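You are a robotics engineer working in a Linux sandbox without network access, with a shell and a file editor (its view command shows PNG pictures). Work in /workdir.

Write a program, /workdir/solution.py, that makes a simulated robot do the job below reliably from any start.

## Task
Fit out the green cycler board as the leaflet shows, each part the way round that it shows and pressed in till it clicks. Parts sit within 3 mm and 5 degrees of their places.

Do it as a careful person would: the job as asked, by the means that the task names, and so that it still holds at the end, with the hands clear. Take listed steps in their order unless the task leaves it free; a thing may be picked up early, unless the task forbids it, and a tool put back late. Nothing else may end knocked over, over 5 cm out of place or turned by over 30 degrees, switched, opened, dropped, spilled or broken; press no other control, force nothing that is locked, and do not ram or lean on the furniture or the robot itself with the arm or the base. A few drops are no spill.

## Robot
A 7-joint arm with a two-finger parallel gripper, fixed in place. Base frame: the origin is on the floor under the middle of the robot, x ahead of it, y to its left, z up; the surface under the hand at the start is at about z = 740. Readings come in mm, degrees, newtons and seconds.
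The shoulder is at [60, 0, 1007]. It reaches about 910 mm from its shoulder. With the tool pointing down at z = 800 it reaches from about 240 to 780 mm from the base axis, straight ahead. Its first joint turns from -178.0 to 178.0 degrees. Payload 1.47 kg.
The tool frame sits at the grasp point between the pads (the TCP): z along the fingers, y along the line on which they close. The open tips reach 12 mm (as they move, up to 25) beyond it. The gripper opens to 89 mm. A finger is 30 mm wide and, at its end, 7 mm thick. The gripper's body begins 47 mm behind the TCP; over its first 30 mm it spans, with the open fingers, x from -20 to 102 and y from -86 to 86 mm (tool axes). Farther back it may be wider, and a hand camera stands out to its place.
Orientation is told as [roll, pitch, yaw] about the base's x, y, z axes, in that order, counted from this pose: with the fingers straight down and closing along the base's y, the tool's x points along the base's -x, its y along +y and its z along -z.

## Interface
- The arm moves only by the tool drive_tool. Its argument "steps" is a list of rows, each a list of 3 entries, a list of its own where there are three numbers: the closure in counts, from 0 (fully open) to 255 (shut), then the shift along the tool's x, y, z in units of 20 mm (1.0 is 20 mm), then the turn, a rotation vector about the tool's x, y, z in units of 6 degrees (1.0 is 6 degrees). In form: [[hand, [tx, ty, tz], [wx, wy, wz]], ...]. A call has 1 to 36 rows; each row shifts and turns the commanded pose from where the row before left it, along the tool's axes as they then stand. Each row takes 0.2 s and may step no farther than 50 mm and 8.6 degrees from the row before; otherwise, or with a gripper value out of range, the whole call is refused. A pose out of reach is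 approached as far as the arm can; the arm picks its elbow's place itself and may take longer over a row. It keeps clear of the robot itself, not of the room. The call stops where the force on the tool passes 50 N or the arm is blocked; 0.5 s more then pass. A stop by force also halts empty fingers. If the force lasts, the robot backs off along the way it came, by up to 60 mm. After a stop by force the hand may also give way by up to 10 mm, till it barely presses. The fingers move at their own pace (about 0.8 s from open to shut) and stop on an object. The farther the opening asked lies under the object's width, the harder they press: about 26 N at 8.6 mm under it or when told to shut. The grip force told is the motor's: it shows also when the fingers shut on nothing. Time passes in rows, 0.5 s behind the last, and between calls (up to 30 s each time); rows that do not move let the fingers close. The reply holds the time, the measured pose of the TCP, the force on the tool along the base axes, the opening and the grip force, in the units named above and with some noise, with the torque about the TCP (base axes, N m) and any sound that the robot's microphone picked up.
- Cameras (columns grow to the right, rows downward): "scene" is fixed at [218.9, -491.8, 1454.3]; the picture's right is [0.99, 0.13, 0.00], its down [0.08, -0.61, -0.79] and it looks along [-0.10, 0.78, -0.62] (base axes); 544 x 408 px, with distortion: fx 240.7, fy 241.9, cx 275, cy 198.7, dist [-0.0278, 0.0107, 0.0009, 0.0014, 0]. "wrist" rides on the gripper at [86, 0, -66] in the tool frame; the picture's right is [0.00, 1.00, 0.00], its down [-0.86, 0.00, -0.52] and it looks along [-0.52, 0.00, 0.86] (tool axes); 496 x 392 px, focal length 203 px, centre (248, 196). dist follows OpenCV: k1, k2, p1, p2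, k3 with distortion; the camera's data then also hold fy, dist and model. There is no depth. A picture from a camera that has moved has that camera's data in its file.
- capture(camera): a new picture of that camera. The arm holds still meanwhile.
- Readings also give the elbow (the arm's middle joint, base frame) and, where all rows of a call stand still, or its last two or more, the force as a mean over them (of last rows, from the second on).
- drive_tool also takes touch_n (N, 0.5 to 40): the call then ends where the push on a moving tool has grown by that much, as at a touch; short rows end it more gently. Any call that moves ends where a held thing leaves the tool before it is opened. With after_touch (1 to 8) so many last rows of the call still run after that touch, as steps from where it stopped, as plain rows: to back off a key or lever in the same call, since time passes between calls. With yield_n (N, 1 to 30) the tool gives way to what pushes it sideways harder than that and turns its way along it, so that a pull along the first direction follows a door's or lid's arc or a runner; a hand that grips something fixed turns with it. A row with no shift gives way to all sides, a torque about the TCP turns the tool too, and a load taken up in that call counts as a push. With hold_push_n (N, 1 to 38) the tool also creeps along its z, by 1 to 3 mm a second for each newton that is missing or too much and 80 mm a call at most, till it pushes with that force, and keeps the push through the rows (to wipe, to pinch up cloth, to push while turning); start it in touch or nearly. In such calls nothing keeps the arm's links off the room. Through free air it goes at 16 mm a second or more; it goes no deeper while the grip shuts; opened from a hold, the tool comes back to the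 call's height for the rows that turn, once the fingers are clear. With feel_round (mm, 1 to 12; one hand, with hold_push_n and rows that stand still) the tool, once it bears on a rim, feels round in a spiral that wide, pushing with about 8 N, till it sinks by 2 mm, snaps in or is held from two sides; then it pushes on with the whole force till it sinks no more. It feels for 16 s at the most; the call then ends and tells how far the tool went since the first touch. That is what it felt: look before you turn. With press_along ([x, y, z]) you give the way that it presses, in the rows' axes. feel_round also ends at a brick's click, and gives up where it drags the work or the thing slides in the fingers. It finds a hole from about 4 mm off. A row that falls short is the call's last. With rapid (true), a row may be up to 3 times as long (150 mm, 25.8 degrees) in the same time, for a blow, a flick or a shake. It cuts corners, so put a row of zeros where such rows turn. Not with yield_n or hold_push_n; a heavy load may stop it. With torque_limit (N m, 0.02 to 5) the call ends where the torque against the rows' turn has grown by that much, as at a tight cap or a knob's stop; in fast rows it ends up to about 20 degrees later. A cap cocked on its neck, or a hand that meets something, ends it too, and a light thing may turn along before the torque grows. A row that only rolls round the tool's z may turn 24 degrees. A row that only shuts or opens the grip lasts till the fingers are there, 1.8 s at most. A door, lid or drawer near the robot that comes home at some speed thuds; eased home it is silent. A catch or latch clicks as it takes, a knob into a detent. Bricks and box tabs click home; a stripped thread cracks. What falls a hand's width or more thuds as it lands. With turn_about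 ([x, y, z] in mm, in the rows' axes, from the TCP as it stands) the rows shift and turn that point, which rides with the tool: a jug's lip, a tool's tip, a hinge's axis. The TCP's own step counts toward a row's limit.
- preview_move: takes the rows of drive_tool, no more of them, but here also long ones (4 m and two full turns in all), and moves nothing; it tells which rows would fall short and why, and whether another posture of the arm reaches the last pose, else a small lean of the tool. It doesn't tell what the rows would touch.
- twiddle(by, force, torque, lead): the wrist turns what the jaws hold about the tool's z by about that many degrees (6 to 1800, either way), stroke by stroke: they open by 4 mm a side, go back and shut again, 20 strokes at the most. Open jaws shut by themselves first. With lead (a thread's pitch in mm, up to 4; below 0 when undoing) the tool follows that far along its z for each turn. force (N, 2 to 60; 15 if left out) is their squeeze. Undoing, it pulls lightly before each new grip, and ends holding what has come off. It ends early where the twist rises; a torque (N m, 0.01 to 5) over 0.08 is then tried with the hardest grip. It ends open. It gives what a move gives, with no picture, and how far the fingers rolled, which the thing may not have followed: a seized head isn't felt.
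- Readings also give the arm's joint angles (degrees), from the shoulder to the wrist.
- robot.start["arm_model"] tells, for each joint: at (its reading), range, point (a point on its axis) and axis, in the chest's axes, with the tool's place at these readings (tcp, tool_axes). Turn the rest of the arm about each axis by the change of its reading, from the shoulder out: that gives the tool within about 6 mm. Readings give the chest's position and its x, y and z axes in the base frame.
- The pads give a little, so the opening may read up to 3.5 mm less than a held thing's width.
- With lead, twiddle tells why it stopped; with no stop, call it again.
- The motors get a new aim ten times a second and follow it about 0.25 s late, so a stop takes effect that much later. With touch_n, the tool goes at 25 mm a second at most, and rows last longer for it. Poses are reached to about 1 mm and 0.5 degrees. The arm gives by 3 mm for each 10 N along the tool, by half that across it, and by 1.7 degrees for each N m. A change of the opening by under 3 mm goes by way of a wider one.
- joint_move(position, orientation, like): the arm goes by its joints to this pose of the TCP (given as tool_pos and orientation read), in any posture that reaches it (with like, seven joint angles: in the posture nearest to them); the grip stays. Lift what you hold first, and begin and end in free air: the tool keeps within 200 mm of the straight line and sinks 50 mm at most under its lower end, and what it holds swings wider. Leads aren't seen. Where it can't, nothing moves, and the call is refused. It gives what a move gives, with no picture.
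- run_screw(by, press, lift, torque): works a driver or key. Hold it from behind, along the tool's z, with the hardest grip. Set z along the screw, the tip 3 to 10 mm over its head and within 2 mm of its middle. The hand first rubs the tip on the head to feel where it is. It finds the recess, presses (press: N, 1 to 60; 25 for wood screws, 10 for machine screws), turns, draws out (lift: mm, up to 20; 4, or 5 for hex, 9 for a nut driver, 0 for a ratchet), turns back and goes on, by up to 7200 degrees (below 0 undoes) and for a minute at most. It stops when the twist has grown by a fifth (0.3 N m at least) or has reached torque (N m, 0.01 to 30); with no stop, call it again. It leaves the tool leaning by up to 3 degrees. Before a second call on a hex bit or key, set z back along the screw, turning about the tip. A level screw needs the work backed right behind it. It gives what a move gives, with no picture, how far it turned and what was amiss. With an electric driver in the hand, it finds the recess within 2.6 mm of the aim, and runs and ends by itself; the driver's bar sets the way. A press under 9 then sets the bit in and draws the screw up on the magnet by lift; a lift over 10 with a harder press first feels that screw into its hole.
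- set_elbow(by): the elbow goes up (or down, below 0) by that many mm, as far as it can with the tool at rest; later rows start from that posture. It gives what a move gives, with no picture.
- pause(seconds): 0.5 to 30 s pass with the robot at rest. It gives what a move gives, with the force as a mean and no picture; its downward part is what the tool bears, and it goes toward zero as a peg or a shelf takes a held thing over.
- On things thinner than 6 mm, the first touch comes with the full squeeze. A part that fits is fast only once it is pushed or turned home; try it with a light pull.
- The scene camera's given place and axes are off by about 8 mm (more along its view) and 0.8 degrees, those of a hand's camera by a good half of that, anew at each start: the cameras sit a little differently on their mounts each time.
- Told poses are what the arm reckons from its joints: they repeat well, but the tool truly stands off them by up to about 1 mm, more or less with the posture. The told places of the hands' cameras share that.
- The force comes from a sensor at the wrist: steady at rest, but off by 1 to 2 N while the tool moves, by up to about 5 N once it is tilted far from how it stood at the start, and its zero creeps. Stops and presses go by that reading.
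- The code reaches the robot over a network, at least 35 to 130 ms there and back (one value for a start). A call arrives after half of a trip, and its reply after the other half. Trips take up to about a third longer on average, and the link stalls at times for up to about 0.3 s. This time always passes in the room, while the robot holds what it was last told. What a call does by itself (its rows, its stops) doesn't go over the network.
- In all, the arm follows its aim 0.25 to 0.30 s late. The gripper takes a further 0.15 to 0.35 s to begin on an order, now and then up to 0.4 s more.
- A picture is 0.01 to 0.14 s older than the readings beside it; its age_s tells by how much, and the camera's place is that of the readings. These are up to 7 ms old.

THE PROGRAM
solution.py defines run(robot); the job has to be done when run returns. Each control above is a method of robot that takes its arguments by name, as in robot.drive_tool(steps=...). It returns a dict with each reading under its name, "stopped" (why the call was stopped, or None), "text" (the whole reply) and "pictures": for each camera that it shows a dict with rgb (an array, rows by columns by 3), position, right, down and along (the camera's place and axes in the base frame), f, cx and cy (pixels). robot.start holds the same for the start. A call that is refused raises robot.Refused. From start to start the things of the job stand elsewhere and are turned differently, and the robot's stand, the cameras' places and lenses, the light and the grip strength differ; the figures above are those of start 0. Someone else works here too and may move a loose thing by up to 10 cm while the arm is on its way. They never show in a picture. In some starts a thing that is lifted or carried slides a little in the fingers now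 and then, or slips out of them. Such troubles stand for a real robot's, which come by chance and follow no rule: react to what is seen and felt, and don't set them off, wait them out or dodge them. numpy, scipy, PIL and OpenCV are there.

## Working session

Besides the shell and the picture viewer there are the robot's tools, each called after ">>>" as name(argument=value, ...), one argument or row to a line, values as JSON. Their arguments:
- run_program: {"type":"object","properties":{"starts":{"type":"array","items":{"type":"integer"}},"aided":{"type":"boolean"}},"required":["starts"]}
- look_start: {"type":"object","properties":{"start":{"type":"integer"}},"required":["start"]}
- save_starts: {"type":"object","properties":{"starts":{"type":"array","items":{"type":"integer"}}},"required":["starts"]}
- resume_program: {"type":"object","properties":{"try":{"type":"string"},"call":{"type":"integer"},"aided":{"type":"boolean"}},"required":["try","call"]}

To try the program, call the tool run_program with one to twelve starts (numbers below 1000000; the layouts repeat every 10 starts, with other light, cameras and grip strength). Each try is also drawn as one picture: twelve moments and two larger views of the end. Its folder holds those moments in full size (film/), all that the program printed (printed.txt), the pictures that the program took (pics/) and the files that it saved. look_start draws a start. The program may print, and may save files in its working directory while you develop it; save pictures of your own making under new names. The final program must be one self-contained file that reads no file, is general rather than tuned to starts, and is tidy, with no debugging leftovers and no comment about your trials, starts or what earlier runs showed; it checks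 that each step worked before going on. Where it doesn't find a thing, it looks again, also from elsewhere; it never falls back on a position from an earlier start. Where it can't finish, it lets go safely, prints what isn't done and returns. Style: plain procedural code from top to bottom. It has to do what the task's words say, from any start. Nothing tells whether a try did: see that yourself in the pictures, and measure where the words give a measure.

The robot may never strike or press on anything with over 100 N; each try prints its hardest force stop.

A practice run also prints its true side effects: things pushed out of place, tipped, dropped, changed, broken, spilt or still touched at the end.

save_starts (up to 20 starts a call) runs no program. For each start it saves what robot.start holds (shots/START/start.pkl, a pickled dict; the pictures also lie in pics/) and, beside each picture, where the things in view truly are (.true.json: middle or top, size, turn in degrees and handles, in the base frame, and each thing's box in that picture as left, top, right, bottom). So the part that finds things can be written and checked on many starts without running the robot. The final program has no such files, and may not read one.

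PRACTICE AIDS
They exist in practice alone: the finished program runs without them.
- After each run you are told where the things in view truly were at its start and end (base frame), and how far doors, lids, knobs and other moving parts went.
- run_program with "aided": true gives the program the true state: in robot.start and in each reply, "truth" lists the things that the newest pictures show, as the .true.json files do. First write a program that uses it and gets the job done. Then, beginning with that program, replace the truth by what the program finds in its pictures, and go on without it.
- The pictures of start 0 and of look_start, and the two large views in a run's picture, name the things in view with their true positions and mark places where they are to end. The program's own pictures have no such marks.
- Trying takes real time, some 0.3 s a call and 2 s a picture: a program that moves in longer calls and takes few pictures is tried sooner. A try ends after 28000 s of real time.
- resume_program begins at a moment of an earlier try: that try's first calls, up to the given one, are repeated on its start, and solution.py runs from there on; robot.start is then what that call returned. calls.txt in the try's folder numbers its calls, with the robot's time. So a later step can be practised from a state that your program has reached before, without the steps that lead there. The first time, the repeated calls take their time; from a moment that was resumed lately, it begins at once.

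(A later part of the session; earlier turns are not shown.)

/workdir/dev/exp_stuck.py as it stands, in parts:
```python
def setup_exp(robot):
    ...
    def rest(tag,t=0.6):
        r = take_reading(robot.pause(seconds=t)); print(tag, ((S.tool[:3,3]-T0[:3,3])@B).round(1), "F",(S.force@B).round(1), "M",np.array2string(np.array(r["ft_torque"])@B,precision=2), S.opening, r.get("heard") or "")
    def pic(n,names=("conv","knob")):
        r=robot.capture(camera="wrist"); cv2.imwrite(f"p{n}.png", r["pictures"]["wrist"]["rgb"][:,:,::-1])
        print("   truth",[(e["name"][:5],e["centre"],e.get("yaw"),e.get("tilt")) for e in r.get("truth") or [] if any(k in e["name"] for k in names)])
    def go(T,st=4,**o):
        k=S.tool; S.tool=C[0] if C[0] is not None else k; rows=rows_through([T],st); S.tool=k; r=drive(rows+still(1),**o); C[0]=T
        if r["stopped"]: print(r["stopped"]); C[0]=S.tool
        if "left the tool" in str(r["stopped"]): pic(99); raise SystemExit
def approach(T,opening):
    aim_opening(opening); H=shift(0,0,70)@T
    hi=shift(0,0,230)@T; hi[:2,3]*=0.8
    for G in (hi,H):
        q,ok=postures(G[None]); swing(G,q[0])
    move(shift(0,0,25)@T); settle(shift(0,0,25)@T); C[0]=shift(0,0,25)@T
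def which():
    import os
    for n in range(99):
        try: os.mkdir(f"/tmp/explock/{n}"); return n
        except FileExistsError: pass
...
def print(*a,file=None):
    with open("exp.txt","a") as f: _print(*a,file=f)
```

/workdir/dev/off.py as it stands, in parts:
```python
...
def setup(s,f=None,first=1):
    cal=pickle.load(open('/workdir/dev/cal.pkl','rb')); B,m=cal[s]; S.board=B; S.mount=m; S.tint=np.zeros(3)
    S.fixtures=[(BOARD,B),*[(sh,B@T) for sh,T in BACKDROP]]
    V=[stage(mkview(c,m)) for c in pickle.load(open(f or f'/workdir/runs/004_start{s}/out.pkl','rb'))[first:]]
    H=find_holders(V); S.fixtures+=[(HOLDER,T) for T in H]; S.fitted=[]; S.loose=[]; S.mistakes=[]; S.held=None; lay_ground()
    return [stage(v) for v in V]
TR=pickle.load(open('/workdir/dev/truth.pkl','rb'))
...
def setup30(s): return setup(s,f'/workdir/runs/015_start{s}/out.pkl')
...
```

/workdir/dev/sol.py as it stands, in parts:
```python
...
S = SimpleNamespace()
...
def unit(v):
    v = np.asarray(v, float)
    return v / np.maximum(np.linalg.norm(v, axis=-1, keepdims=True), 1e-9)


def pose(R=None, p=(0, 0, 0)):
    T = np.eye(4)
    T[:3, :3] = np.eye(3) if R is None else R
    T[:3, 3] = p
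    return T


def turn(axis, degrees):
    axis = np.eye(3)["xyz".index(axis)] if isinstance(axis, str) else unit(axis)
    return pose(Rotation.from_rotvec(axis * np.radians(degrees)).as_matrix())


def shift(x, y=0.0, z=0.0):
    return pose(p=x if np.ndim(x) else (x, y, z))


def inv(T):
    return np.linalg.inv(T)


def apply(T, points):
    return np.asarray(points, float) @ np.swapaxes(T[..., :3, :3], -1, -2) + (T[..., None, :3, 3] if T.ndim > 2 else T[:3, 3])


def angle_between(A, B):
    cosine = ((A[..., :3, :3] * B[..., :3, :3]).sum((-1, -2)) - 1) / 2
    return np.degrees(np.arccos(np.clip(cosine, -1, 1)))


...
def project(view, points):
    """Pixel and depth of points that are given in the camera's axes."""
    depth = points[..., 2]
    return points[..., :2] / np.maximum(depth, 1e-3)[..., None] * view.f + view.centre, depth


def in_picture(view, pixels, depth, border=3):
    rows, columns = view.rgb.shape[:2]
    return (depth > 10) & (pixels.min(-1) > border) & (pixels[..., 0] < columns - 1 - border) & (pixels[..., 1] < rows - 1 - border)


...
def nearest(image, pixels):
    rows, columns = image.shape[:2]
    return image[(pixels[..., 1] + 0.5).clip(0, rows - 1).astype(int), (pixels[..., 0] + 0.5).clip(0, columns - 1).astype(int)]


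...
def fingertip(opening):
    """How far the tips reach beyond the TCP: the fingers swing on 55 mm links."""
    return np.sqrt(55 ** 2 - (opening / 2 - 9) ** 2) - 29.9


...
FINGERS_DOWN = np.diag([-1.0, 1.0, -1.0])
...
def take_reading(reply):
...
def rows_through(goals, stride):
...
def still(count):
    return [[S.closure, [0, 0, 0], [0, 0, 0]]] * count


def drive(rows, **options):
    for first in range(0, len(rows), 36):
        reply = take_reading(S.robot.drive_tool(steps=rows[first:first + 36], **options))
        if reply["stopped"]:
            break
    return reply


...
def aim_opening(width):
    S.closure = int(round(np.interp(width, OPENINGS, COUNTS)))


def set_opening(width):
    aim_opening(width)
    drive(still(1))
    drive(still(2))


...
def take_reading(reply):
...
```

```bash
cd /workdir; OMP_NUM_THREADS=1 python - <<'E'
import sys; sys.path.insert(0,'dev')
from pv import *
for L in (5,1,2):
  for e in TR[L]:
    if ('relay' in e['name'] and L==5) or 'holder' in e['name'] or 'foam' in e['name']: print(L,e)
import glob,json
for L in (5,1):
  V=setup30(30+L); B=S.board
  names={}
  for v in V:
    for e in v.truth or []:
        if 'holder' in e['name']: names[e['name']]=e
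  print(names)
  H=[T for _,T in S.fixtures[3:]]
  H=min(H,key=lambda T:apply(inv(B),T[:3,3])[0]*(1 if L==5 else -1))
  px=4; X,Y=np.meshgrid(np.arange(-90,90,1/px),np.arange(135,-135,-1/px)); best=None; acc=0;wt=0
  for v in V:
    P=apply(H,np.dstack([X,Y,X*0+17])); uv,d=project(v,apply(inv(v.cam),P)); ok=in_picture(v,uv,d)&(nearest(v.depth,uv)>d-6)
    ray=unit(P-v.cam[:3,3]); w=ok*(np.abs(ray[...,2])*200/np.linalg.norm(P-v.cam[:3,3],axis=-1))**24
    acc=acc+w[...,None]*cv2.remap(v.rgb,uv[...,0].astype('f4'),uv[...,1].astype('f4'),cv2.INTER_CUBIC); wt=wt+w
  im=(acc/np.maximum(wt,1e-30)[...,None]).astype('u1').copy()
  for k in range(-120,130,20):
    x=int((k+90)*px); y=int((135-k)*px); cv2.putText(im,str(k),(x-8,12),0,.4,(0,0,0)); cv2.putText(im,str(k),(2,y+3),0,.4,(0,0,0))
  cv2.imwrite(f'/tmp/h{L}.png',im[:,:,::-1])
  for e in TR[L]:
    p=apply(inv(H),e['centre'])
    if abs(p[0])<85 and abs(p[1])<125: print(L,e['name'],p,e.get('yaw'),np.degrees(np.arctan2(H[1,0],H[0,0])))
cv2.imwrite('/tmp/a.png',cv2.resize(np.hstack([cv2.imread(f'/tmp/h{L}.png') for L in (5,1)]),None,fx=.85,fy=.85,interpolation=cv2.INTER_AREA))
E
```

```text
5 {'name': 'blue relay', 'centre': [328.0, 582.0, 758.0], 'size': [27.0, 27.0, 36.0], 'yaw': 107.0, 'tilt': 0, 'foot_top_z': [740.0, 776.0]}
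5 {'name': 'grey relay', 'centre': [332.0, 246.0, 758.0], 'size': [27.0, 27.0, 36.0], 'yaw': 126.0, 'tilt': 0, 'foot_top_z': [740.0, 776.0]}
5 {'name': 'grey relay', 'centre': [172.0, 414.0, 758.0], 'size': [27.0, 27.0, 36.0], 'yaw': -1.0, 'tilt': 0, 'foot_top_z': [740.0, 776.0]}
5 {'name': 'blue relay', 'centre': [319.0, 452.0, 766.0], 'size': [27.0, 27.0, 36.0], 'yaw': 135.0, 'tilt': 0, 'foot_top_z': [748.0, 784.0]}
5 {'name': 'relay holder', 'centre': [325.0, 405.0, 748.0], 'size': [160.0, 240.0, 17.0], 'yaw': -45.0, 'tilt': 0, 'foot_top_z': [740.0, 757.0]}
5 {'name': 'module holder', 'centre': [709.0, 24.0, 752.0], 'size': [160.0, 240.0, 24.0], 'yaw': -45.0, 'tilt': 0, 'foot_top_z': [740.0, 764.0]}
2 {'name': 'module holder', 'centre': [673.0, 59.0, 752.0], 'size': [160.0, 240.0, 24.0], 'yaw': -45.0, 'tilt': 0, 'foot_top_z': [740.0, 764.0]}Traceback (most recent call last):
  File "<stdin>", line 8, in <module>
  File "/workdir/dev/off.py", line 42, in setup30
    def setup30(s): return setup(s,f'/workdir/runs/015_start{s}/out.pkl')
                           ~~~~~^^^^^^^^^^^^^^^^^^^^^^^^^^^^^^^^^^^^^^^^^
  File "/workdir/dev/off.py", line 38, in setup
    H=find_holders(V); S.fixtures+=[(HOLDER,T) for T in H]; S.fitted=[]; S.loose=[]; S.mistakes=[]; S.held=None; lay_ground()
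                                                                                                                 ~~~~~~~~~~^^
  File "/workdir/dev/sol.py", line 1094, in lay_ground
    busy = np.maximum(S.heights, S.clutter.clip(0, 100))
                                 ^^^^^^^^^
AttributeError: 'types.SimpleNamespace' object has no attribute 'clutter'
```

View /tmp/a.png

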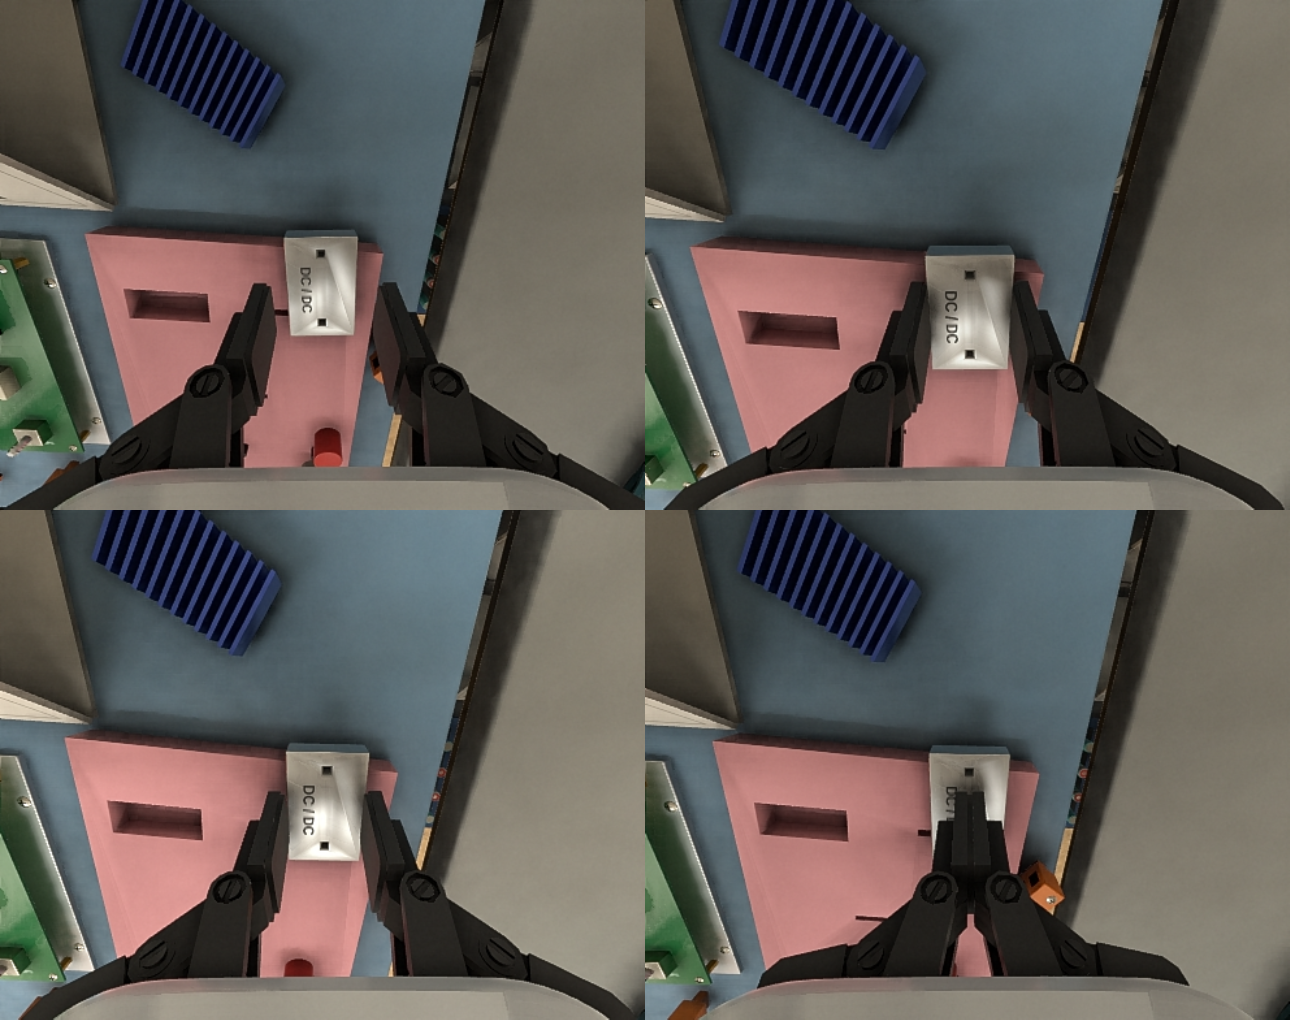

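```bash
cd /workdir; sed -i 's/S.board=B; S.mount=m; S.tint=np.zeros(3)$/S.board=B; S.mount=m; S.tint=np.zeros(3); S.clutter=np.zeros(MAP_SIZE,np.float32)/' dev/off.py; OMP_NUM_THREADS=1 python - <<'E'
import sys; sys.path.insert(0,'dev')
from pv import *
for L,side in ((5,1),(3,1),(1,-1)):
  V=setup30(30+L); B=S.board
  H=[T for _,T in S.fixtures[3:]]
  H=min(H,key=lambda T:apply(inv(B),T[:3,3])[0]*side)
  px=3.2; X,Y=np.meshgrid(np.arange(-85,85,1/px),np.arange(135,-135,-1/px)); best=None; acc=0;wt=0
  for v in V:
    P=apply(H,np.dstack([X,Y,X*0+17])); uv,d=project(v,apply(inv(v.cam),P)); ok=in_picture(v,uv,d)&(nearest(v.depth,uv)>d-6)
    ray=unit(P-v.cam[:3,3]); w=ok*(np.abs(ray[...,2])*200/np.linalg.norm(P-v.cam[:3,3],axis=-1))**24
    acc=acc+w[...,None]*cv2.remap(v.rgb,uv[...,0].astype('f4'),uv[...,1].astype('f4'),cv2.INTER_CUBIC); wt=wt+w
  im=(acc/np.maximum(wt,1e-30)[...,None]).astype('u1').copy()
  for k in range(-120,130,20):
    x=int((k+85)*px); y=int((135-k)*px); cv2.putText(im,str(k),(x-8,12),0,.4,(0,0,0)); cv2.putText(im,str(k),(2,y+3),0,.4,(0,0,0))
  print(L,H[:3,3])
  for e in TR[L]:
    p=apply(inv(H),e['centre'])
    if abs(p[0])<85 and abs(p[1])<125: print(L,e['name'],p,e.get('yaw'),np.degrees(np.arctan2(H[1,0],H[0,0]))); cv2.circle(im,(int((p[0]+85)*px),int((135-p[1])*px)),3,(0,255,0),-1)
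  if L==3: cv2.rectangle(im,(int((-37.5-13.5+85)*px),int((135-29-13.5)*px)),(int((-37.5+13.5+85)*px),int((135-29+13.5)*px)),(0,255,0))
  cv2.imwrite(f'/tmp/h{L}.png',im[:,:,::-1])
cv2.imwrite('/tmp/a.png',cv2.resize(np.hstack([cv2.imread(f'/tmp/h{L}.png') for L in (5,3,1)]),None,fx=.85,fy=.85,interpolation=cv2.INTER_AREA))
E
```

```text
5 [325.28 405.22 739.99]
5 blue relay [-37.63  28.49  26.01] 135.0 -45.23077132975702
5 relay holder [-0.03 -0.35  8.01] -45.0 -45.23077132975702
3 [350.96 309.43 740.  ]
1 [676.22  55.57 740.02]
1 converter module [ 45.05 102.49  19.98] -131.0 -45.65054355687124
1 red knob [ 59.25 -27.46  24.98] -10.0 -45.65054355687124
1 white knob [ 49.77 -64.34  24.98] -27.0 -45.65054355687124
```

View /tmp/a.png

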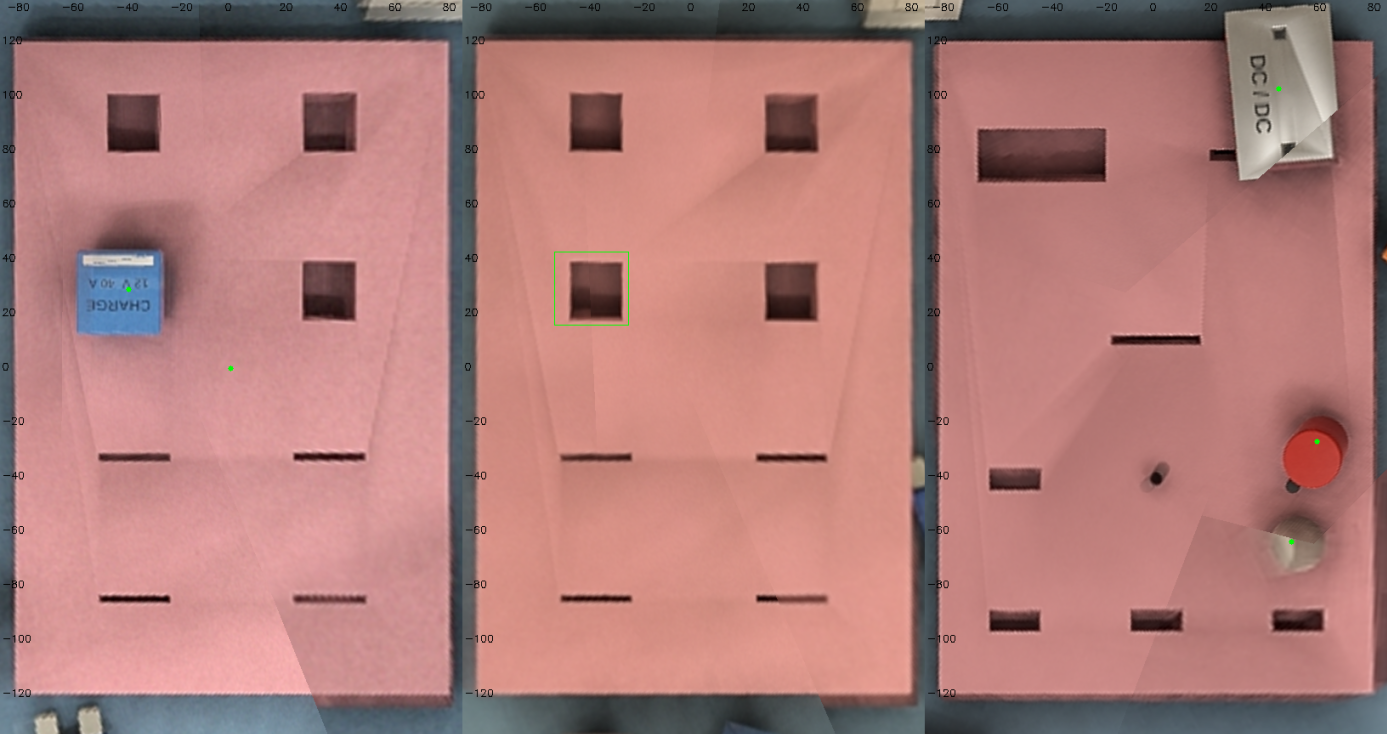

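```bash
cd /workdir; cat > /tmp/exp.py <<'E'
def run(robot):
    try: run2(robot)
    except SystemExit: pass
def free(T,names,tag):
    go(T); go(shift(0,0,8)@T); r=take_reading(S.robot.pause(seconds=2)); f=S.force[2]; print("  test",tag,S.force,S.opening)
    if f>-1.8 and S.opening>20:
        go(shift(0,0,22)@T); rest("  more",2); pic(50,names)
        if S.force[2]>-1.8: print("FREE"); raise SystemExit
    go(T); pic(51,names)
def shake(T,way,n):
    k=S.tool; S.tool=C[0]; rows=[]
    d=(np.array(way,float)@C[0][:3,:3]/20).tolist()
    rows=[[S.closure,[s*x for x in d],[0,0,0]] for s in [.5]+[-1,1]*n+[-.5]]
    r=drive(rows+still(2),rapid=True); print("shake",way,r["stopped"])
    if r["stopped"]: C[0]=S.tool
def run2(robot):
    global T0
    setup_exp(robot)
    L5=not any("conv" in e["name"] and e["centre"][0]>770 for e in robot.start["truth"]); print("L5",L5)
    if L5:
        P=shift(319,452,758)@turn("z",135); names=("blue relay","relay hold"); w=27
        T0=P@shift(0,0,3)@pose(FINGERS_DOWN)@shift(0,0,-fingertip(w))
    else:
        P=shift(781,95,757)@turn("z",-131); names=("conv","module hold"); w=58
        cand=[P@shift(0,0,2.5)@turn("z",s)@pose(FINGERS_DOWN)@turn("y",a)@shift(0,0,-fingertip(58)) for a in (6,-6) for s in (90,-90)]
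        T0=max(cand,key=lambda T:T[:2,2]@T[:2,3]+0.1*T[:2,0]@T[:2,3]*-1)
    approach(T0,w+10); go(T0); rest("open"); pic(0,names); set_opening(0); rest("shut"); pic(1,names)
    go(shift(0,0,10)@T0)
    for k in range(5): rest("hang",3 if k==0 else 25); pic(2,names)
    free(T0,names,"hang")
    go(shift(0,0,16)@T0); shake(C[0],(0,0,14),14); rest("after"); free(T0,names,"z shake")
    for way in (B[:,0]*16,B[:,1]*16,B[:,0]*40,B[:,1]*40):
        go(shift(0,0,5)@T0); shake(C[0],way,10); rest("after"); free(T0,names,"side shake")
E
cat dev/sol.py dev/exp_stuck.py /tmp/exp.py > solution.py; cat > dev/ex.sh <<'E'
#!/bin/bash
for d in /workdir/runs/$1*; do echo "## $d"; sed "s/\.0\b//g; s/\[ */[/g; s/  */ /g" $d/exp.txt | paste -sd'\n' | sed ':a;N;$!ba;s/\n truth/ truth/g' | cut -c1-200; done
E
chmod +x dev/ex.sh
```

```text
(no output)
```

>>> run_program(
  starts=[1,5],
  aided=true,
)

```text
start 1: the program ran to its end; ended at 129 s after 25 calls; force stops 0; side effects: none; picture: runs/030_start1/film.png
truly, at the start (base frame, mm): blue relay middle [334.0, 633.0, 758.0], turned 33.0 degrees; red fuse middle [397.0, 209.0, 744.0], turned -90.0 degrees; terminal block middle [775.0, 19.0, 753.0], turned -172.0 degrees; grey relay middle [145.0, 472.0, 758.0], turned -175.0 degrees; yellow fuse middle [377.0, 254.0, 748.0], turned -26.0 degrees; terminal block middle [369.0, 157.0, 753.0], turned -145.0 degrees; grey relay middle [325.0, 197.0, 758.0], turned 172.0 degrees; blue fuse middle [377.0, 395.0, 748.0], turned -168.0 degrees; terminal block middle [431.0, 139.0, 753.0], turned -72.0 degrees; blue relay middle [279.0, 271.0, 758.0], turned 164.0 degrees; green fuse middle [384.0, 544.0, 744.0], turned -112.0 degrees; terminal block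 middle [493.0, 94.0, 753.0], turned -147.0 degrees; converter module middle [781.0, 95.0, 760.0], turned -131.0 degrees; display module middle [508.0, 16.0, 750.0], turned -59.0 degrees; red knob middle [698.0, -6.0, 765.0], turned -10.0 degrees; white knob middle [665.0, -25.0, 765.0], turned -27.0 degrees
truly, at the end (base frame, mm): blue relay middle [334.0, 633.0, 758.0], turned 33.0 degrees; red fuse middle [397.0, 209.0, 744.0], turned -90.0 degrees; terminal block middle [794.0, -5.0, 745.0], turned -135.0 degrees; grey relay middle [145.0, 472.0, 758.0], turned -175.0 degrees; yellow fuse middle [377.0, 254.0, 748.0], turned -26.0 degrees; terminal block middle [369.0, 157.0, 753.0], turned -145.0 degrees; grey relay middle [325.0, 197.0, 758.0], turned 172.0 degrees; blue fuse middle [377.0, 395.0, 748.0], turned -168.0 degrees; terminal block middle [431.0, 139.0, 753.0], turned -72.0 degrees; blue relay middle [279.0, 271.0, 758.0], turned 164.0 degrees; green fuse middle [384.0, 544.0, 744.0], turned -112.0 degrees; terminal block middle [493.0, 94.0, 753.0], turned -147.0 degrees; converter module middle [824.0, 89.0, 760.0], turned -134.0 degrees; display module middle [508.0, 16.0, 750.0], turned -59.0 degrees; red knob middle [723.0, 7.0, 765.0], turned -18.0 degrees; white knob middle [688.0, -11.0, 765.0], turned -26.0 degrees

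start 5: the program ran to its end; ended at 208 s after 70 calls; force stops 0; side effects: cycler relay is still touched; picture: runs/030_start5/film.png
truly, at the start (base frame, mm): blue relay middle [328.0, 582.0, 758.0], turned 107.0 degrees; red fuse middle [439.0, 599.0, 744.0], turned 153.0 degrees; terminal block middle [482.0, 106.0, 751.0], turned -133.0 degrees; grey relay middle [332.0, 246.0, 758.0], turned 126.0 degrees; yellow fuse middle [442.0, 518.0, 744.0], turned 81.0 degrees; terminal block middle [843.0, 6.0, 753.0], turned 29.0 degrees; grey relay middle [172.0, 414.0, 758.0], turned -1.0 degrees; blue fuse middle [180.0, 346.0, 744.0], turned -37.0 degrees; terminal block middle [758.0, -77.0, 753.0], turned -114.0 degrees; blue relay middle [319.0, 452.0, 766.0], turned 135.0 degrees; green fuse middle [507.0, 624.0, 744.0], turned 151.0 degrees; terminal block middle [644.0, -101.0, 753.0], turned 86.0 degrees; converter module middle [643.0, 91.0, 753.0], turned -139.0 degrees; display module middle [550.0, 58.0, 750.0], turned 132.0 degrees; red knob middle [694.0, 148.0, 748.0], turned 129.0 degrees; white knob middle [528.0, 7.0, 748.0], turned -159.0 degrees
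truly, at the end (base frame, mm): blue relay middle [328.0, 582.0, 758.0], turned 107.0 degrees; red fuse middle [439.0, 599.0, 744.0], turned 153.0 degrees; grey relay middle [332.0, 246.0, 758.0], turned 126.0 degrees; yellow fuse middle [442.0, 518.0, 744.0], turned 81.0 degrees; terminal block middle [843.0, 6.0, 753.0], turned 29.0 degrees; grey relay middle [172.0, 414.0, 758.0], turned -1.0 degrees; blue fuse middle [175.0, 342.0, 744.0], turned -43.0 degrees; terminal block middle [758.0, -77.0, 753.0], turned -114.0 degrees; blue relay middle [319.0, 452.0, 772.0], turned 135.0 degrees; green fuse middle [507.0, 624.0, 744.0], turned 151.0 degrees; terminal block middle [644.0, -101.0, 753.0], turned 86.0 degrees; converter module middle [643.0, 91.0, 753.0], turned -139.0 degrees; red knob middle [694.0, 148.0, 748.0], turned 129.0 degrees; heat sink middle [852.0, 143.0, 751.0], turned 11.0 degrees; relay holder middle [326.0, 404.0, 748.0], turned -45.0 degrees; white plug middle [228.0, 529.0, 746.0], turned -45.0 degrees
```

```bash
cd /workdir; dev/ex.sh 030
```

```text
## /workdir/runs/030_start1
L5 False
open [-0.3 0.4 0.2] F [-0. 0.1 -0.3] M [-0.01 -0.01 0. ] 68  truth [('conve', [781, 95, 760], -131, 0)]
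shut [1.4 -0.4 -0.5] F [0.2 -0.8 -1.2] M [-0.83 0.2 -0.51] 58  truth [('conve', [782, 94, 761], -131, 2)]
hang [-0.2 1.1 10.2] F [-0.4 -1.6 2.2] M [0.08 0.19 0.25] 58  truth [('conve', [787, 91, 762], -131, 6)]
hang [-0.2 0.4 10.6] F [-1.1 -0.9 2.3] M [0.03 -0.01 0.33] 58  truth [('conve', [801, 78, 763], -132, 6)]
hang [-0. 0.3 10.1] F [-0.4 -1.3 0.8] M [0.04 0.03 0.32] 58  truth [('conve', [801, 78, 762], -132, 6)]
hang [-0. 0.2 10.2] F [-0.5 -1.9 1. ] M [0.05 0.01 0.32] 58  truth [('conve', [802, 76, 762], -133, 5)]
hang [-0.3 0.2 9.9] F [-0.5 -1.6 0.4] M [0.03 -0.03 0.33] 58  truth [('conve', [802, 76, 762], -134, 5)]
 129 #-1 > stopped in row 4: the held thing left the tool None [-2.1 -2.5 -0.3] 9.2
stopped in row 4: the held thing left the tool; the commanded pose is now the measured one truth [('conve', [824, 89, 760], -134, 0), ('red k', [723, 7, 765], -18, 0), ('white', [688, -11, 765], -26, 
## /workdir/runs/030_start5
L5 True
open [-0.3 0.6 -0. ] F [0.1 -0.1 0.2] M [0.02 0.02 0.01] 36.4  truth [('blue ', [328, 582, 758], 107, 0), ('blue ', [319, 452, 766], 135, 0)]
shut [-0.4 0.5 -0. ] F [-0.1 -0.7 0.1] M [0.01 -0.04 -0.07] 26.9  truth [('blue ', [328, 582, 758], 107, 0), ('blue ', [319, 453, 766], 135, 0)]
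hang [0.1 0.7 9.9] F [-0.1 0.2 -4.7] M [0.01 0.12 -0.03] 26.9  truth [('blue ', [328, 582, 758], 107, 0), ('blue ', [319, 453, 776], 135, 0)]
hang [0.1 0.7 9.9] F [-0.2 0.2 -4.6] M [-0.04 0.07 -0.02] 26.9  truth [('blue ', [328, 582, 758], 107, 0), ('blue ', [319, 453, 776], 135, 0)]
hang [0.1 0.7 9.9] F [-0. 0.3 -4.5] M [-0.04 0.1 0. ] 26.9  truth [('blue ', [328, 582, 758], 107, 0), ('blue ', [319, 453, 776], 135, 0)]
hang [0.1 0.7 9.9] F [-0.1 0.1 -4.6] M [-0.01 0.06 0. ] 26.9  truth [('blue ', [328, 582, 758], 107, 0), ('blue ', [319, 453, 776], 135, 0)]
hang [0.1 0.7 9.9] F [-0.1 -0. -4.7] M [0.01 0.04 0.01] 26.9  truth [('blue ', [328, 582, 758], 107, 0), ('blue ', [319, 453, 776], 135, 0)]
 test hang [-0.3 -0.5 -4.8] 26.9 truth [('blue ', [328, 582, 758], 107, 0), ('blue ', [319, 453, 771], 135, 0)]
shake (0, 0, 14) None
after [-0.1 0.4 15.9] F [-0.8 0.8 -4.4] M [0.01 0.06 0.03] 26.9 
 test z shake [0.1 -0.9 -4.3] 26.9 truth [('blue ', [328, 582, 758], 107, 0), ('blue ', [319, 453, 771], 135, 0)]
shake [11.3 -11.3 0. ] None
after [0. 0. 5.4] F [1.7 -0.4 -2.7] M [-0.04 -0.11 0.09] 26.9 
 test side shake [-0.2 0.1 -4. ] 26.9 truth [('blue ', [328, 582, 758], 107, 0), ('blue ', [319, 453, 771], 135, 1)]
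shake [11.3 11.3 0. ] None
after [-0.3 0.4 5. ] F [-1.6 1.1 -3. ] M [0.01 -0.07 0.08] 26.9 
 test side shake [0.4 -0.6 -4.1] 26.9 truth [('blue ', [328, 582, 758], 107, 0), ('blue ', [319, 453, 771], 135, 1)]
shake [28.3 -28.3 0. ] None
after [0.4 0.6 5.3] F [1.6 -0.2 -2.7] M [-0.04 -0.14 0.06] 26.9 
 test side shake [0.3 -0.4 -4. ] 26.9 truth [('blue ', [328, 582, 758], 107, 0), ('blue ', [319, 453, 771], 135, 1)]
shake [28.3 28.3 0. ] None
after [-0.3 0.4 5.3] F [0.2 1.8 -2.9] M [-0.02 -0.09 0.17] 26.9 
 test side shake [0.7 0.6 -4. ] 26.9 truth [('blue ', [328, 582, 758], 107, 0), ('blue ', [319, 452, 772], 135, 1)]
```

```bash
cd /workdir
cat > /tmp/exp.py <<'E'
def run(robot):
    try: run2(robot)
    except SystemExit: pass
def noise(tag):
    M=[];F=[]
    for k in range(5):
        r=take_reading(S.robot.drive_tool(steps=still(1))); M.append(r["ft_torque"]); F.append(r["ft_force"])
    print(tag,"noise %.2f"%np.linalg.norm(np.std(M,0)),"F",np.mean(F,0)@B,"z %.1f"%(S.tool[2,3]-T0[2,3]),S.opening,r["finger_force"])
def run2(robot):
    global T0
    setup_exp(robot); names=("conv","red k")
    def where():
        r=robot.capture(camera="wrist"); e=[e for e in r["truth"] if "conv" in e["name"]][0]; print("   truth",e["centre"],e["yaw"],e["tilt"])
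        return shift(*e["centre"][:2],757)@turn("z",e["yaw"])
    def grip(P,along,z,tilt,w=36):
        cand=[P@shift(along,0,z)@turn("z",s)@pose(FINGERS_DOWN)@turn("y",a)@shift(0,0,-fingertip(w)) for a in (tilt,-tilt) for s in (0,)]
        return max(cand,key=lambda T:T[:2,2]@T[:2,3])
    P=shift(781,95,757)@turn("z",-131)
    T0=grip(P,0,13+3,10,0); approach(T0,0); go(T0); noise("over")
    for dz in (1,2,4):
        go(shift(0,0,-dz)@T0,1); noise(("press top",dz))
    go(shift(0,0,25)@T0); set_opening(46); P=where()
    T0=grip(P,0,4,10); go(T0)
    for w in (37,35.5,34.5,33,30):
        set_opening(w); noise(("grip",w))
    set_opening(46); go(shift(0,0,25)@T0); P=where()
    for along,z,tilt in ((25,4,10),(-30,0,25),(0,9,30)):
        T0=grip(P,along,z,tilt); go(shift(0,0,25)@T0,10); go(T0); noise("open"); set_opening(0); noise(("grip at",along))
        go(shift(0,0,4)@T0); noise("  lift4"); where(); set_opening(46); go(shift(0,0,25)@T0); P=where()
E
cat dev/sol.py dev/exp_stuck.py /tmp/exp.py > solution.py
```

```text
(no output)
```

>>> run_program(
  starts=[1],
  aided=true,
)

```text
start 1: the program crashed; ended at 26 s after 21 calls; force stops 2, the hardest at 50 N; side effects: none; picture: runs/031_start1/film.png
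truly, at the start (base frame, mm): blue relay middle [334.0, 633.0, 758.0], turned 33.0 degrees; red fuse middle [397.0, 209.0, 744.0], turned -90.0 degrees; terminal block middle [775.0, 19.0, 753.0], turned -172.0 degrees; grey relay middle [145.0, 472.0, 758.0], turned -175.0 degrees; yellow fuse middle [377.0, 254.0, 748.0], turned -26.0 degrees; terminal block middle [369.0, 157.0, 753.0], turned -145.0 degrees; grey relay middle [325.0, 197.0, 758.0], turned 172.0 degrees; blue fuse middle [377.0, 395.0, 748.0], turned -168.0 degrees; terminal block middle [431.0, 139.0, 753.0], turned -72.0 degrees; blue relay middle [279.0, 271.0, 758.0], turned 164.0 degrees; green fuse middle [384.0, 544.0, 744.0], turned -112.0 degrees; terminal block middle [493.0, 94.0, 753.0], turned -147.0 degrees; converter module middle [781.0, 95.0, 760.0], turned -131.0 degrees; display module middle [508.0, 16.0, 750.0], turned -59.0 degrees; red knob middle [698.0, -6.0, 765.0], turned -10.0 degrees; white knob middle [665.0, -25.0, 765.0], turned -27.0 degrees
truly, at the end (base frame, mm): blue relay middle [334.0, 633.0, 758.0], turned 33.0 degrees; red fuse middle [397.0, 209.0, 744.0], turned -90.0 degrees; terminal block middle [776.0, 17.0, 753.0], turned -169.0 degrees; grey relay middle [145.0, 472.0, 758.0], turned -175.0 degrees; yellow fuse middle [377.0, 254.0, 748.0], turned -26.0 degrees; terminal block middle [369.0, 157.0, 753.0], turned -145.0 degrees; grey relay middle [325.0, 197.0, 758.0], turned 172.0 degrees; blue fuse middle [377.0, 395.0, 748.0], turned -168.0 degrees; terminal block middle [431.0, 139.0, 753.0], turned -72.0 degrees; blue relay middle [279.0, 271.0, 758.0], turned 164.0 degrees; green fuse middle [384.0, 544.0, 744.0], turned -112.0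 degrees; terminal block middle [493.0, 94.0, 753.0], turned -147.0 degrees; converter module middle [780.0, 93.0, 760.0], turned -131.0 degrees; display module middle [508.0, 16.0, 750.0], turned -59.0 degrees; red knob middle [695.0, -20.0, 765.0], turned -34.0 degrees; white knob middle [656.0, -35.0, 765.0], turned -30.0 degrees
Traceback (most recent call last):
  File "solution.py", line 2101, in run
    try: run2(robot)
         ~~~~^^^^^^^
  File "solution.py", line 2120, in run2
    go(shift(0,0,-dz)@T0,1); noise(("press top",dz))
                             ~~~~~^^^^^^^^^^^^^^^^^^
  File "solution.py", line 2106, in noise
    r=take_reading(S.robot.drive_tool(steps=still(1))); M.append(r["ft_torque"]); F.append(r["ft_force"])
  File "solution.py", line 2063, in take_reading
    raise Abort("hits %d t %.0f pics %d" % (len(HITS), S.now, len(KEPT)))
<run_path>.Abort: hits 2 t 26 pics 1
```

```bash
cd /workdir; dev/ex.sh 031
```

```text
## /workdir/runs/031_start1
over noise 0.02 F [0.2 -0.2 -0.3] z 0.2 0 23
 18 #-1 > stopped in row 1: F passed its limit at 50 N (the readings are from af None [0.4 0.2 0.8] 0
('press top', 1) noise 0.04 F [0. -0. -0.1] z 0.3 0 22.7
 26 #-1 > stopped in row 1: F passed its limit at 50 N (the readings are from af None [0. -0.4 -0.2] 0
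```

```bash
cd /workdir; cat > /tmp/exp.py <<'E'
MAX_HITS,MAX_TIME=999,99999
def run(robot):
    global T0
    setup_exp(robot); n=which(); rng=np.random.default_rng(n); print("EXP",n)
    def go(T,st=4,**o):
        k=S.tool; S.tool=C[0]; rows=rows_through([T],st); S.tool=k; r=drive(rows+still(1),**o); C[0]=T
        if r["stopped"]: C[0]=S.tool; return str(r["stopped"])[18:40]
        return ""
    def noise():
        M=[];F=[]
        for k in range(4):
            r=take_reading(S.robot.drive_tool(steps=still(1))); M.append(r["ft_torque"]); F.append(r["ft_force"])
        return np.linalg.norm(np.std(M,0)), np.mean(F,0)[2]
    def where():
        r=robot.capture(camera="wrist"); e=[e for e in r["truth"] if "conv" in e["name"]][0]
        return shift(*e["centre"][:2],757)@turn("z",e["yaw"]), "%s y%d t%d"%([int(v) for v in e["centre"]],e["yaw"],e["tilt"]), e
    P=shift(781,95,757)@turn("z",-131); first=True
    for trial in range(14):
        long=rng.random()<.6; w=58 if long else 36; tilt=rng.choice([0,6,12]) if long else rng.choice([6,12,20]); roll=rng.choice([-8,-4,0,4]) if long else rng.choice([-6,0,6]); yaw=rng.choice([-4,0,4]); along=0 if long else rng.choice([-12,0,12,22])
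        z=1.5+15*np.sin(np.radians(tilt))+(w/2+6)*np.sin(np.radians(abs(roll)))*(0 if long and roll>0 else 1)
        cand=[P@shift(along,0,z)@turn("z",s)@pose(FINGERS_DOWN)@turn("y",a)@shift(0,0,-fingertip(w)) for a in (tilt+.01,-tilt) for s in ((90,-90) if long else (0,))]
        T0=max(cand,key=lambda T:T[:2,2]@T[:2,3]+0.01*T[:2,0]@T[:2,3]*-1)
        tip=shift(apply(T0,(0,0,fingertip(w)))); ax=P[:3,1] if long else P[:3,0]
        T0=tip@turn("z",yaw)@turn(ax,-roll)@inv(tip)@T0
        if first: approach(T0,w+12); first=False
        else: aim_opening(w+12); go(shift(0,0,30)@T0,15)
        s=go(T0); off=angle_between(S.tool,T0); set_opening(0); n0,f0=noise(); s+=go(shift(0,0,10)@T0,5); n1,f1=noise()
        line="%s tilt %d roll %d yaw %d along %d off %.0f | shut n%.2f | lift n%.2f F%.1f o%.1f %s %s"%("long" if long else "wide",tilt,roll,yaw,along,off,n0,n1,f1,S.opening,where()[1],s)
        t=0
        while S.opening>w-3 and f1<-2 and t<240:
            take_reading(robot.pause(seconds=15)); t+=15; n1,f1=noise(); line+="\n     %d n%.2f F%.1f o%.1f %s"%(t,n1,f1,S.opening,where()[1])
        print(line)
        if S.opening>w-3:
            go(shift(0,0,22)@T0,5); n1,f1=noise(); _,txt,e=where(); print("   more n%.2f F%.1f o%.1f"%(n1,f1,S.opening),txt)
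            if S.opening>w-3 and f1>-2 and e["centre"][2]>772: print("FREE"); return
            if S.opening>w-3: go(shift(0,0,2)@T0,5)
        set_opening(w+12); go(shift(0,0,30)@T0,10); P,txt,e=where()
        if np.linalg.norm(P[:2,3]-(781,95))>35 or e["tilt"]>8: print("moved",txt); return
E
rm -rf /tmp/explock; mkdir /tmp/explock; cat dev/sol.py dev/exp_stuck.py /tmp/exp.py > solution.py
```

```text
(no output)
```

>>> run_program(
  starts=[1,11,21],
  aided=true,
)

```text
start 1: the program ran to its end; ended at 74 s after 62 calls; force stops 1, the hardest at 50 N; side effects: cycler brick is still touched; picture: runs/032_start1/film.png
truly, at the start (base frame, mm): blue relay middle [334.0, 633.0, 758.0], turned 33.0 degrees; red fuse middle [397.0, 209.0, 744.0], turned -90.0 degrees; terminal block middle [775.0, 19.0, 753.0], turned -172.0 degrees; grey relay middle [145.0, 472.0, 758.0], turned -175.0 degrees; yellow fuse middle [377.0, 254.0, 748.0], turned -26.0 degrees; terminal block middle [369.0, 157.0, 753.0], turned -145.0 degrees; grey relay middle [325.0, 197.0, 758.0], turned 172.0 degrees; blue fuse middle [377.0, 395.0, 748.0], turned -168.0 degrees; terminal block middle [431.0, 139.0, 753.0], turned -72.0 degrees; blue relay middle [279.0, 271.0, 758.0], turned 164.0 degrees; green fuse middle [384.0, 544.0, 744.0], turned -112.0 degrees; terminal block middle [493.0, 94.0, 753.0], turned -147.0 degrees; converter module middle [781.0, 95.0, 760.0], turned -131.0 degrees; display module middle [508.0, 16.0, 750.0], turned -59.0 degrees; red knob middle [698.0, -6.0, 765.0], turned -10.0 degrees; white knob middle [665.0, -25.0, 765.0], turned -27.0 degrees
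truly, at the end (base frame, mm): blue relay middle [334.0, 633.0, 758.0], turned 33.0 degrees; red fuse middle [397.0, 209.0, 744.0], turned -90.0 degrees; terminal block middle [783.0, 13.0, 753.0], turned -165.0 degrees; grey relay middle [145.0, 472.0, 758.0], turned -175.0 degrees; yellow fuse middle [377.0, 254.0, 748.0], turned -26.0 degrees; terminal block middle [369.0, 157.0, 753.0], turned -145.0 degrees; grey relay middle [325.0, 197.0, 758.0], turned 172.0 degrees; blue fuse middle [377.0, 395.0, 748.0], turned -168.0 degrees; terminal block middle [431.0, 139.0, 753.0], turned -72.0 degrees; blue relay middle [279.0, 271.0, 758.0], turned 164.0 degrees; green fuse middle [384.0, 544.0, 744.0], turned -112.0 degrees; terminal block middle [493.0, 94.0, 753.0], turned -147.0 degrees; converter module middle [801.0, 115.0, 785.0], turned -126.0 degrees; display module middle [508.0, 16.0, 750.0], turned -59.0 degrees; red knob middle [708.0, 16.0, 765.0], turned -7.0 degrees; white knob middle [679.0, -1.0, 765.0], turned -34.0 degrees

start 11: the program ran to its end; ended at 298 s after 258 calls; force stops 0; side effects: none; picture: runs/032_start11/film.png
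truly, at the start (base frame, mm): blue relay middle [334.0, 633.0, 758.0], turned 33.0 degrees; red fuse middle [397.0, 209.0, 744.0], turned -90.0 degrees; terminal block middle [775.0, 19.0, 753.0], turned -172.0 degrees; grey relay middle [145.0, 472.0, 758.0], turned -175.0 degrees; yellow fuse middle [377.0, 254.0, 748.0], turned -26.0 degrees; terminal block middle [369.0, 157.0, 753.0], turned -145.0 degrees; grey relay middle [325.0, 197.0, 758.0], turned 172.0 degrees; blue fuse middle [377.0, 395.0, 748.0], turned -168.0 degrees; terminal block middle [431.0, 139.0, 753.0], turned -72.0 degrees; blue relay middle [279.0, 271.0, 758.0], turned 164.0 degrees; green fuse middle [384.0, 544.0, 744.0], turned -112.0 degrees; terminal block middle [493.0, 94.0, 753.0], turned -147.0 degrees; converter module middle [781.0, 95.0, 760.0], turned -131.0 degrees; display module middle [508.0, 16.0, 750.0], turned -59.0 degrees; red knob middle [698.0, -6.0, 765.0], turned -10.0 degrees; white knob middle [665.0, -25.0, 765.0], turned -27.0 degrees
truly, at the end (base frame, mm): blue relay middle [334.0, 633.0, 758.0], turned 33.0 degrees; red fuse middle [397.0, 209.0, 744.0], turned -90.0 degrees; terminal block middle [775.0, 19.0, 753.0], turned -172.0 degrees; grey relay middle [145.0, 472.0, 758.0], turned -175.0 degrees; yellow fuse middle [377.0, 254.0, 748.0], turned -26.0 degrees; terminal block middle [369.0, 157.0, 753.0], turned -145.0 degrees; grey relay middle [325.0, 197.0, 758.0], turned 172.0 degrees; blue fuse middle [377.0, 395.0, 748.0], turned -168.0 degrees; terminal block middle [431.0, 139.0, 753.0], turned -72.0 degrees; blue relay middle [279.0, 271.0, 758.0], turned 164.0 degrees; green fuse middle [384.0, 544.0, 744.0], turned -112.0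 degrees; terminal block middle [493.0, 94.0, 753.0], turned -147.0 degrees; converter module middle [783.0, 97.0, 760.0], turned -136.0 degrees; display module middle [508.0, 16.0, 750.0], turned -59.0 degrees; red knob middle [686.0, -9.0, 765.0], turned -53.0 degrees; white knob middle [645.0, -17.0, 765.0], turned -35.0 degrees

start 21: the program ran to its end; ended at 97 s after 78 calls; force stops 1, the hardest at 50 N; side effects: none; picture: runs/032_start21/film.png
truly, at the start (base frame, mm): blue relay middle [334.0, 633.0, 758.0], turned 33.0 degrees; red fuse middle [397.0, 209.0, 744.0], turned -90.0 degrees; terminal block middle [775.0, 19.0, 753.0], turned -172.0 degrees; grey relay middle [145.0, 472.0, 758.0], turned -175.0 degrees; yellow fuse middle [377.0, 254.0, 748.0], turned -26.0 degrees; terminal block middle [369.0, 157.0, 753.0], turned -145.0 degrees; grey relay middle [325.0, 197.0, 758.0], turned 172.0 degrees; blue fuse middle [377.0, 395.0, 748.0], turned -168.0 degrees; terminal block middle [431.0, 139.0, 753.0], turned -72.0 degrees; blue relay middle [279.0, 271.0, 758.0], turned 164.0 degrees; green fuse middle [384.0, 544.0, 744.0], turned -112.0 degrees; terminal block middle [493.0, 94.0, 753.0], turned -147.0 degrees; converter module middle [781.0, 95.0, 760.0], turned -131.0 degrees; display module middle [508.0, 16.0, 750.0], turned -59.0 degrees; red knob middle [698.0, -6.0, 765.0], turned -10.0 degrees; white knob middle [665.0, -25.0, 765.0], turned -27.0 degrees
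truly, at the end (base frame, mm): red fuse middle [397.0, 209.0, 744.0], turned -90.0 degrees; terminal block middle [784.0, -7.0, 745.0], turned -135.0 degrees; yellow fuse middle [377.0, 254.0, 748.0], turned -26.0 degrees; terminal block middle [369.0, 157.0, 753.0], turned -145.0 degrees; grey relay middle [325.0, 197.0, 758.0], turned 172.0 degrees; terminal block middle [431.0, 139.0, 753.0], turned -72.0 degrees; blue relay middle [279.0, 271.0, 758.0], turned 164.0 degrees; terminal block middle [493.0, 94.0, 753.0], turned -147.0 degrees; converter module middle [775.0, 59.0, 760.0], turned -143.0 degrees; display module middle [508.0, 16.0, 750.0], turned -59.0 degrees; red knob middle [668.0, -6.0, 765.0], turned -27.0 degrees; white knob middle [639.0, -16.0, 765.0], turned -43.0 degrees; heat sink middle [809.0, 202.0, 751.0], turned 104.0 degrees; module holder middle [671.0, 33.0, 752.0], turned -58.0 degrees; cycler board leaflet middle [638.0, 416.0, 873.0], turned -45.0 degrees; folded t-shirt middle [910.0, -314.0, 792.0], turned -45.0 degrees
```

```bash
cd /workdir; dev/ex.sh 032 | grep -v " #-1"
```

```text
## /workdir/runs/032_start1
EXP 2
long tilt 0 roll -4 yaw 0 along 0 off 0 | shut n0.29 | lift n0.04 F0.3 o0 [786, 97, 760] y-129 t0 the held thing left th
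long tilt 12 roll -4 yaw 0 along 0 off 0 | shut n0.70 | lift n0.19 F1.5 o0 [803, 113, 763] y-129 t7 the held thing left th
wide tilt 20 roll -6 yaw 4 along -12 off 0 | shut n0.03 | lift n0.03 F-0.8 o36.5 [801, 115, 773] y-126 t10 
 more n0.02 F-1.1 o36.5 [801, 115, 785] y-126 t10
FREE
## /workdir/runs/032_start11
EXP 0
wide tilt 12 roll -6 yaw -4 along -12 off 0 | shut n0.01 | lift n0.12 F-2.6 o0 [784, 96, 760] y-136 t0 
long tilt 0 roll 4 yaw 0 along 0 off 34 | shut n0.01 | lift n0.01 F-0.3 o0 [783, 97, 760] y-136 t0 
wide tilt 20 roll 6 yaw 4 along 12 off 34 | shut n0.01 | lift n0.01 F-2.4 o0 [783, 97, 760] y-136 t0 
wide tilt 12 roll -6 yaw 4 along 12 off 34 | shut n0.01 | lift n0.01 F-1.5 o0 [783, 97, 760] y-136 t0 
wide tilt 6 roll 0 yaw -4 along 22 off 34 | shut n0.01 | lift n0.01 F-1.1 o0 [783, 97, 760] y-136 t0 
long tilt 12 roll -8 yaw 4 along 0 off 34 | shut n0.01 | lift n0.01 F-1.1 o0 [783, 97, 760] y-136 t0 
long tilt 0 roll -4 yaw 0 along 0 off 34 | shut n0.01 | lift n0.01 F-1 o0 [783, 97, 760] y-136 t0 
long tilt 6 roll -8 yaw -4 along 0 off 34 | shut n0.01 | lift n0.01 F-1.1 o0 [783, 97, 760] y-136 t0 
wide tilt 12 roll 0 yaw -4 along 12 off 34 | shut n0.01 | lift n0.01 F-1.7 o0 [783, 97, 760] y-136 t0 
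long tilt 6 roll 4 yaw 4 along 0 off 34 | shut n0.01 | lift n0.01 F-0.2 o0 [783, 97, 760] y-136 t0 
wide tilt 20 roll 6 yaw 0 along 22 off 34 | shut n0.01 | lift n0.01 F-2.4 o0 [783, 97, 760] y-136 t0 
long tilt 12 roll 4 yaw -4 along 0 off 34 | shut n0.01 | lift n0.01 F0.1 o0 [783, 97, 760] y-136 t0 
wide tilt 20 roll 0 yaw 0 along 0 off 34 | shut n0.01 | lift n0.01 F-2.1 o0 [783, 97, 760] y-136 t0 
long tilt 12 roll 4 yaw -4 along 0 off 34 | shut n0.01 | lift n0.01 F0.2 o0 [783, 97, 760] y-136 t0 
## /workdir/runs/032_start21
EXP 1
long tilt 12 roll 4 yaw -4 along 0 off 0 | shut n0.03 | lift n0.10 F3.8 o0 [773, 68, 760] y-140 t0 the held thing left th
wide tilt 6 roll -6 yaw -4 along 22 off 0 | shut n0.03 | lift n0.16 F-0.4 o0 [778, 63, 760] y-145 t0 
wide tilt 12 roll -6 yaw 0 along 12 off 0 | shut n0.14 | lift n0.04 F0.5 o0 [779, 68, 760] y-146 t0 
long tilt 6 roll 4 yaw 4 along 0 off 0 | shut n0.58 | lift n0.04 F3.8 o0 [776, 59, 760] y-143 t0 the held thing left th
moved [775, 59, 760] y-143 t0
```

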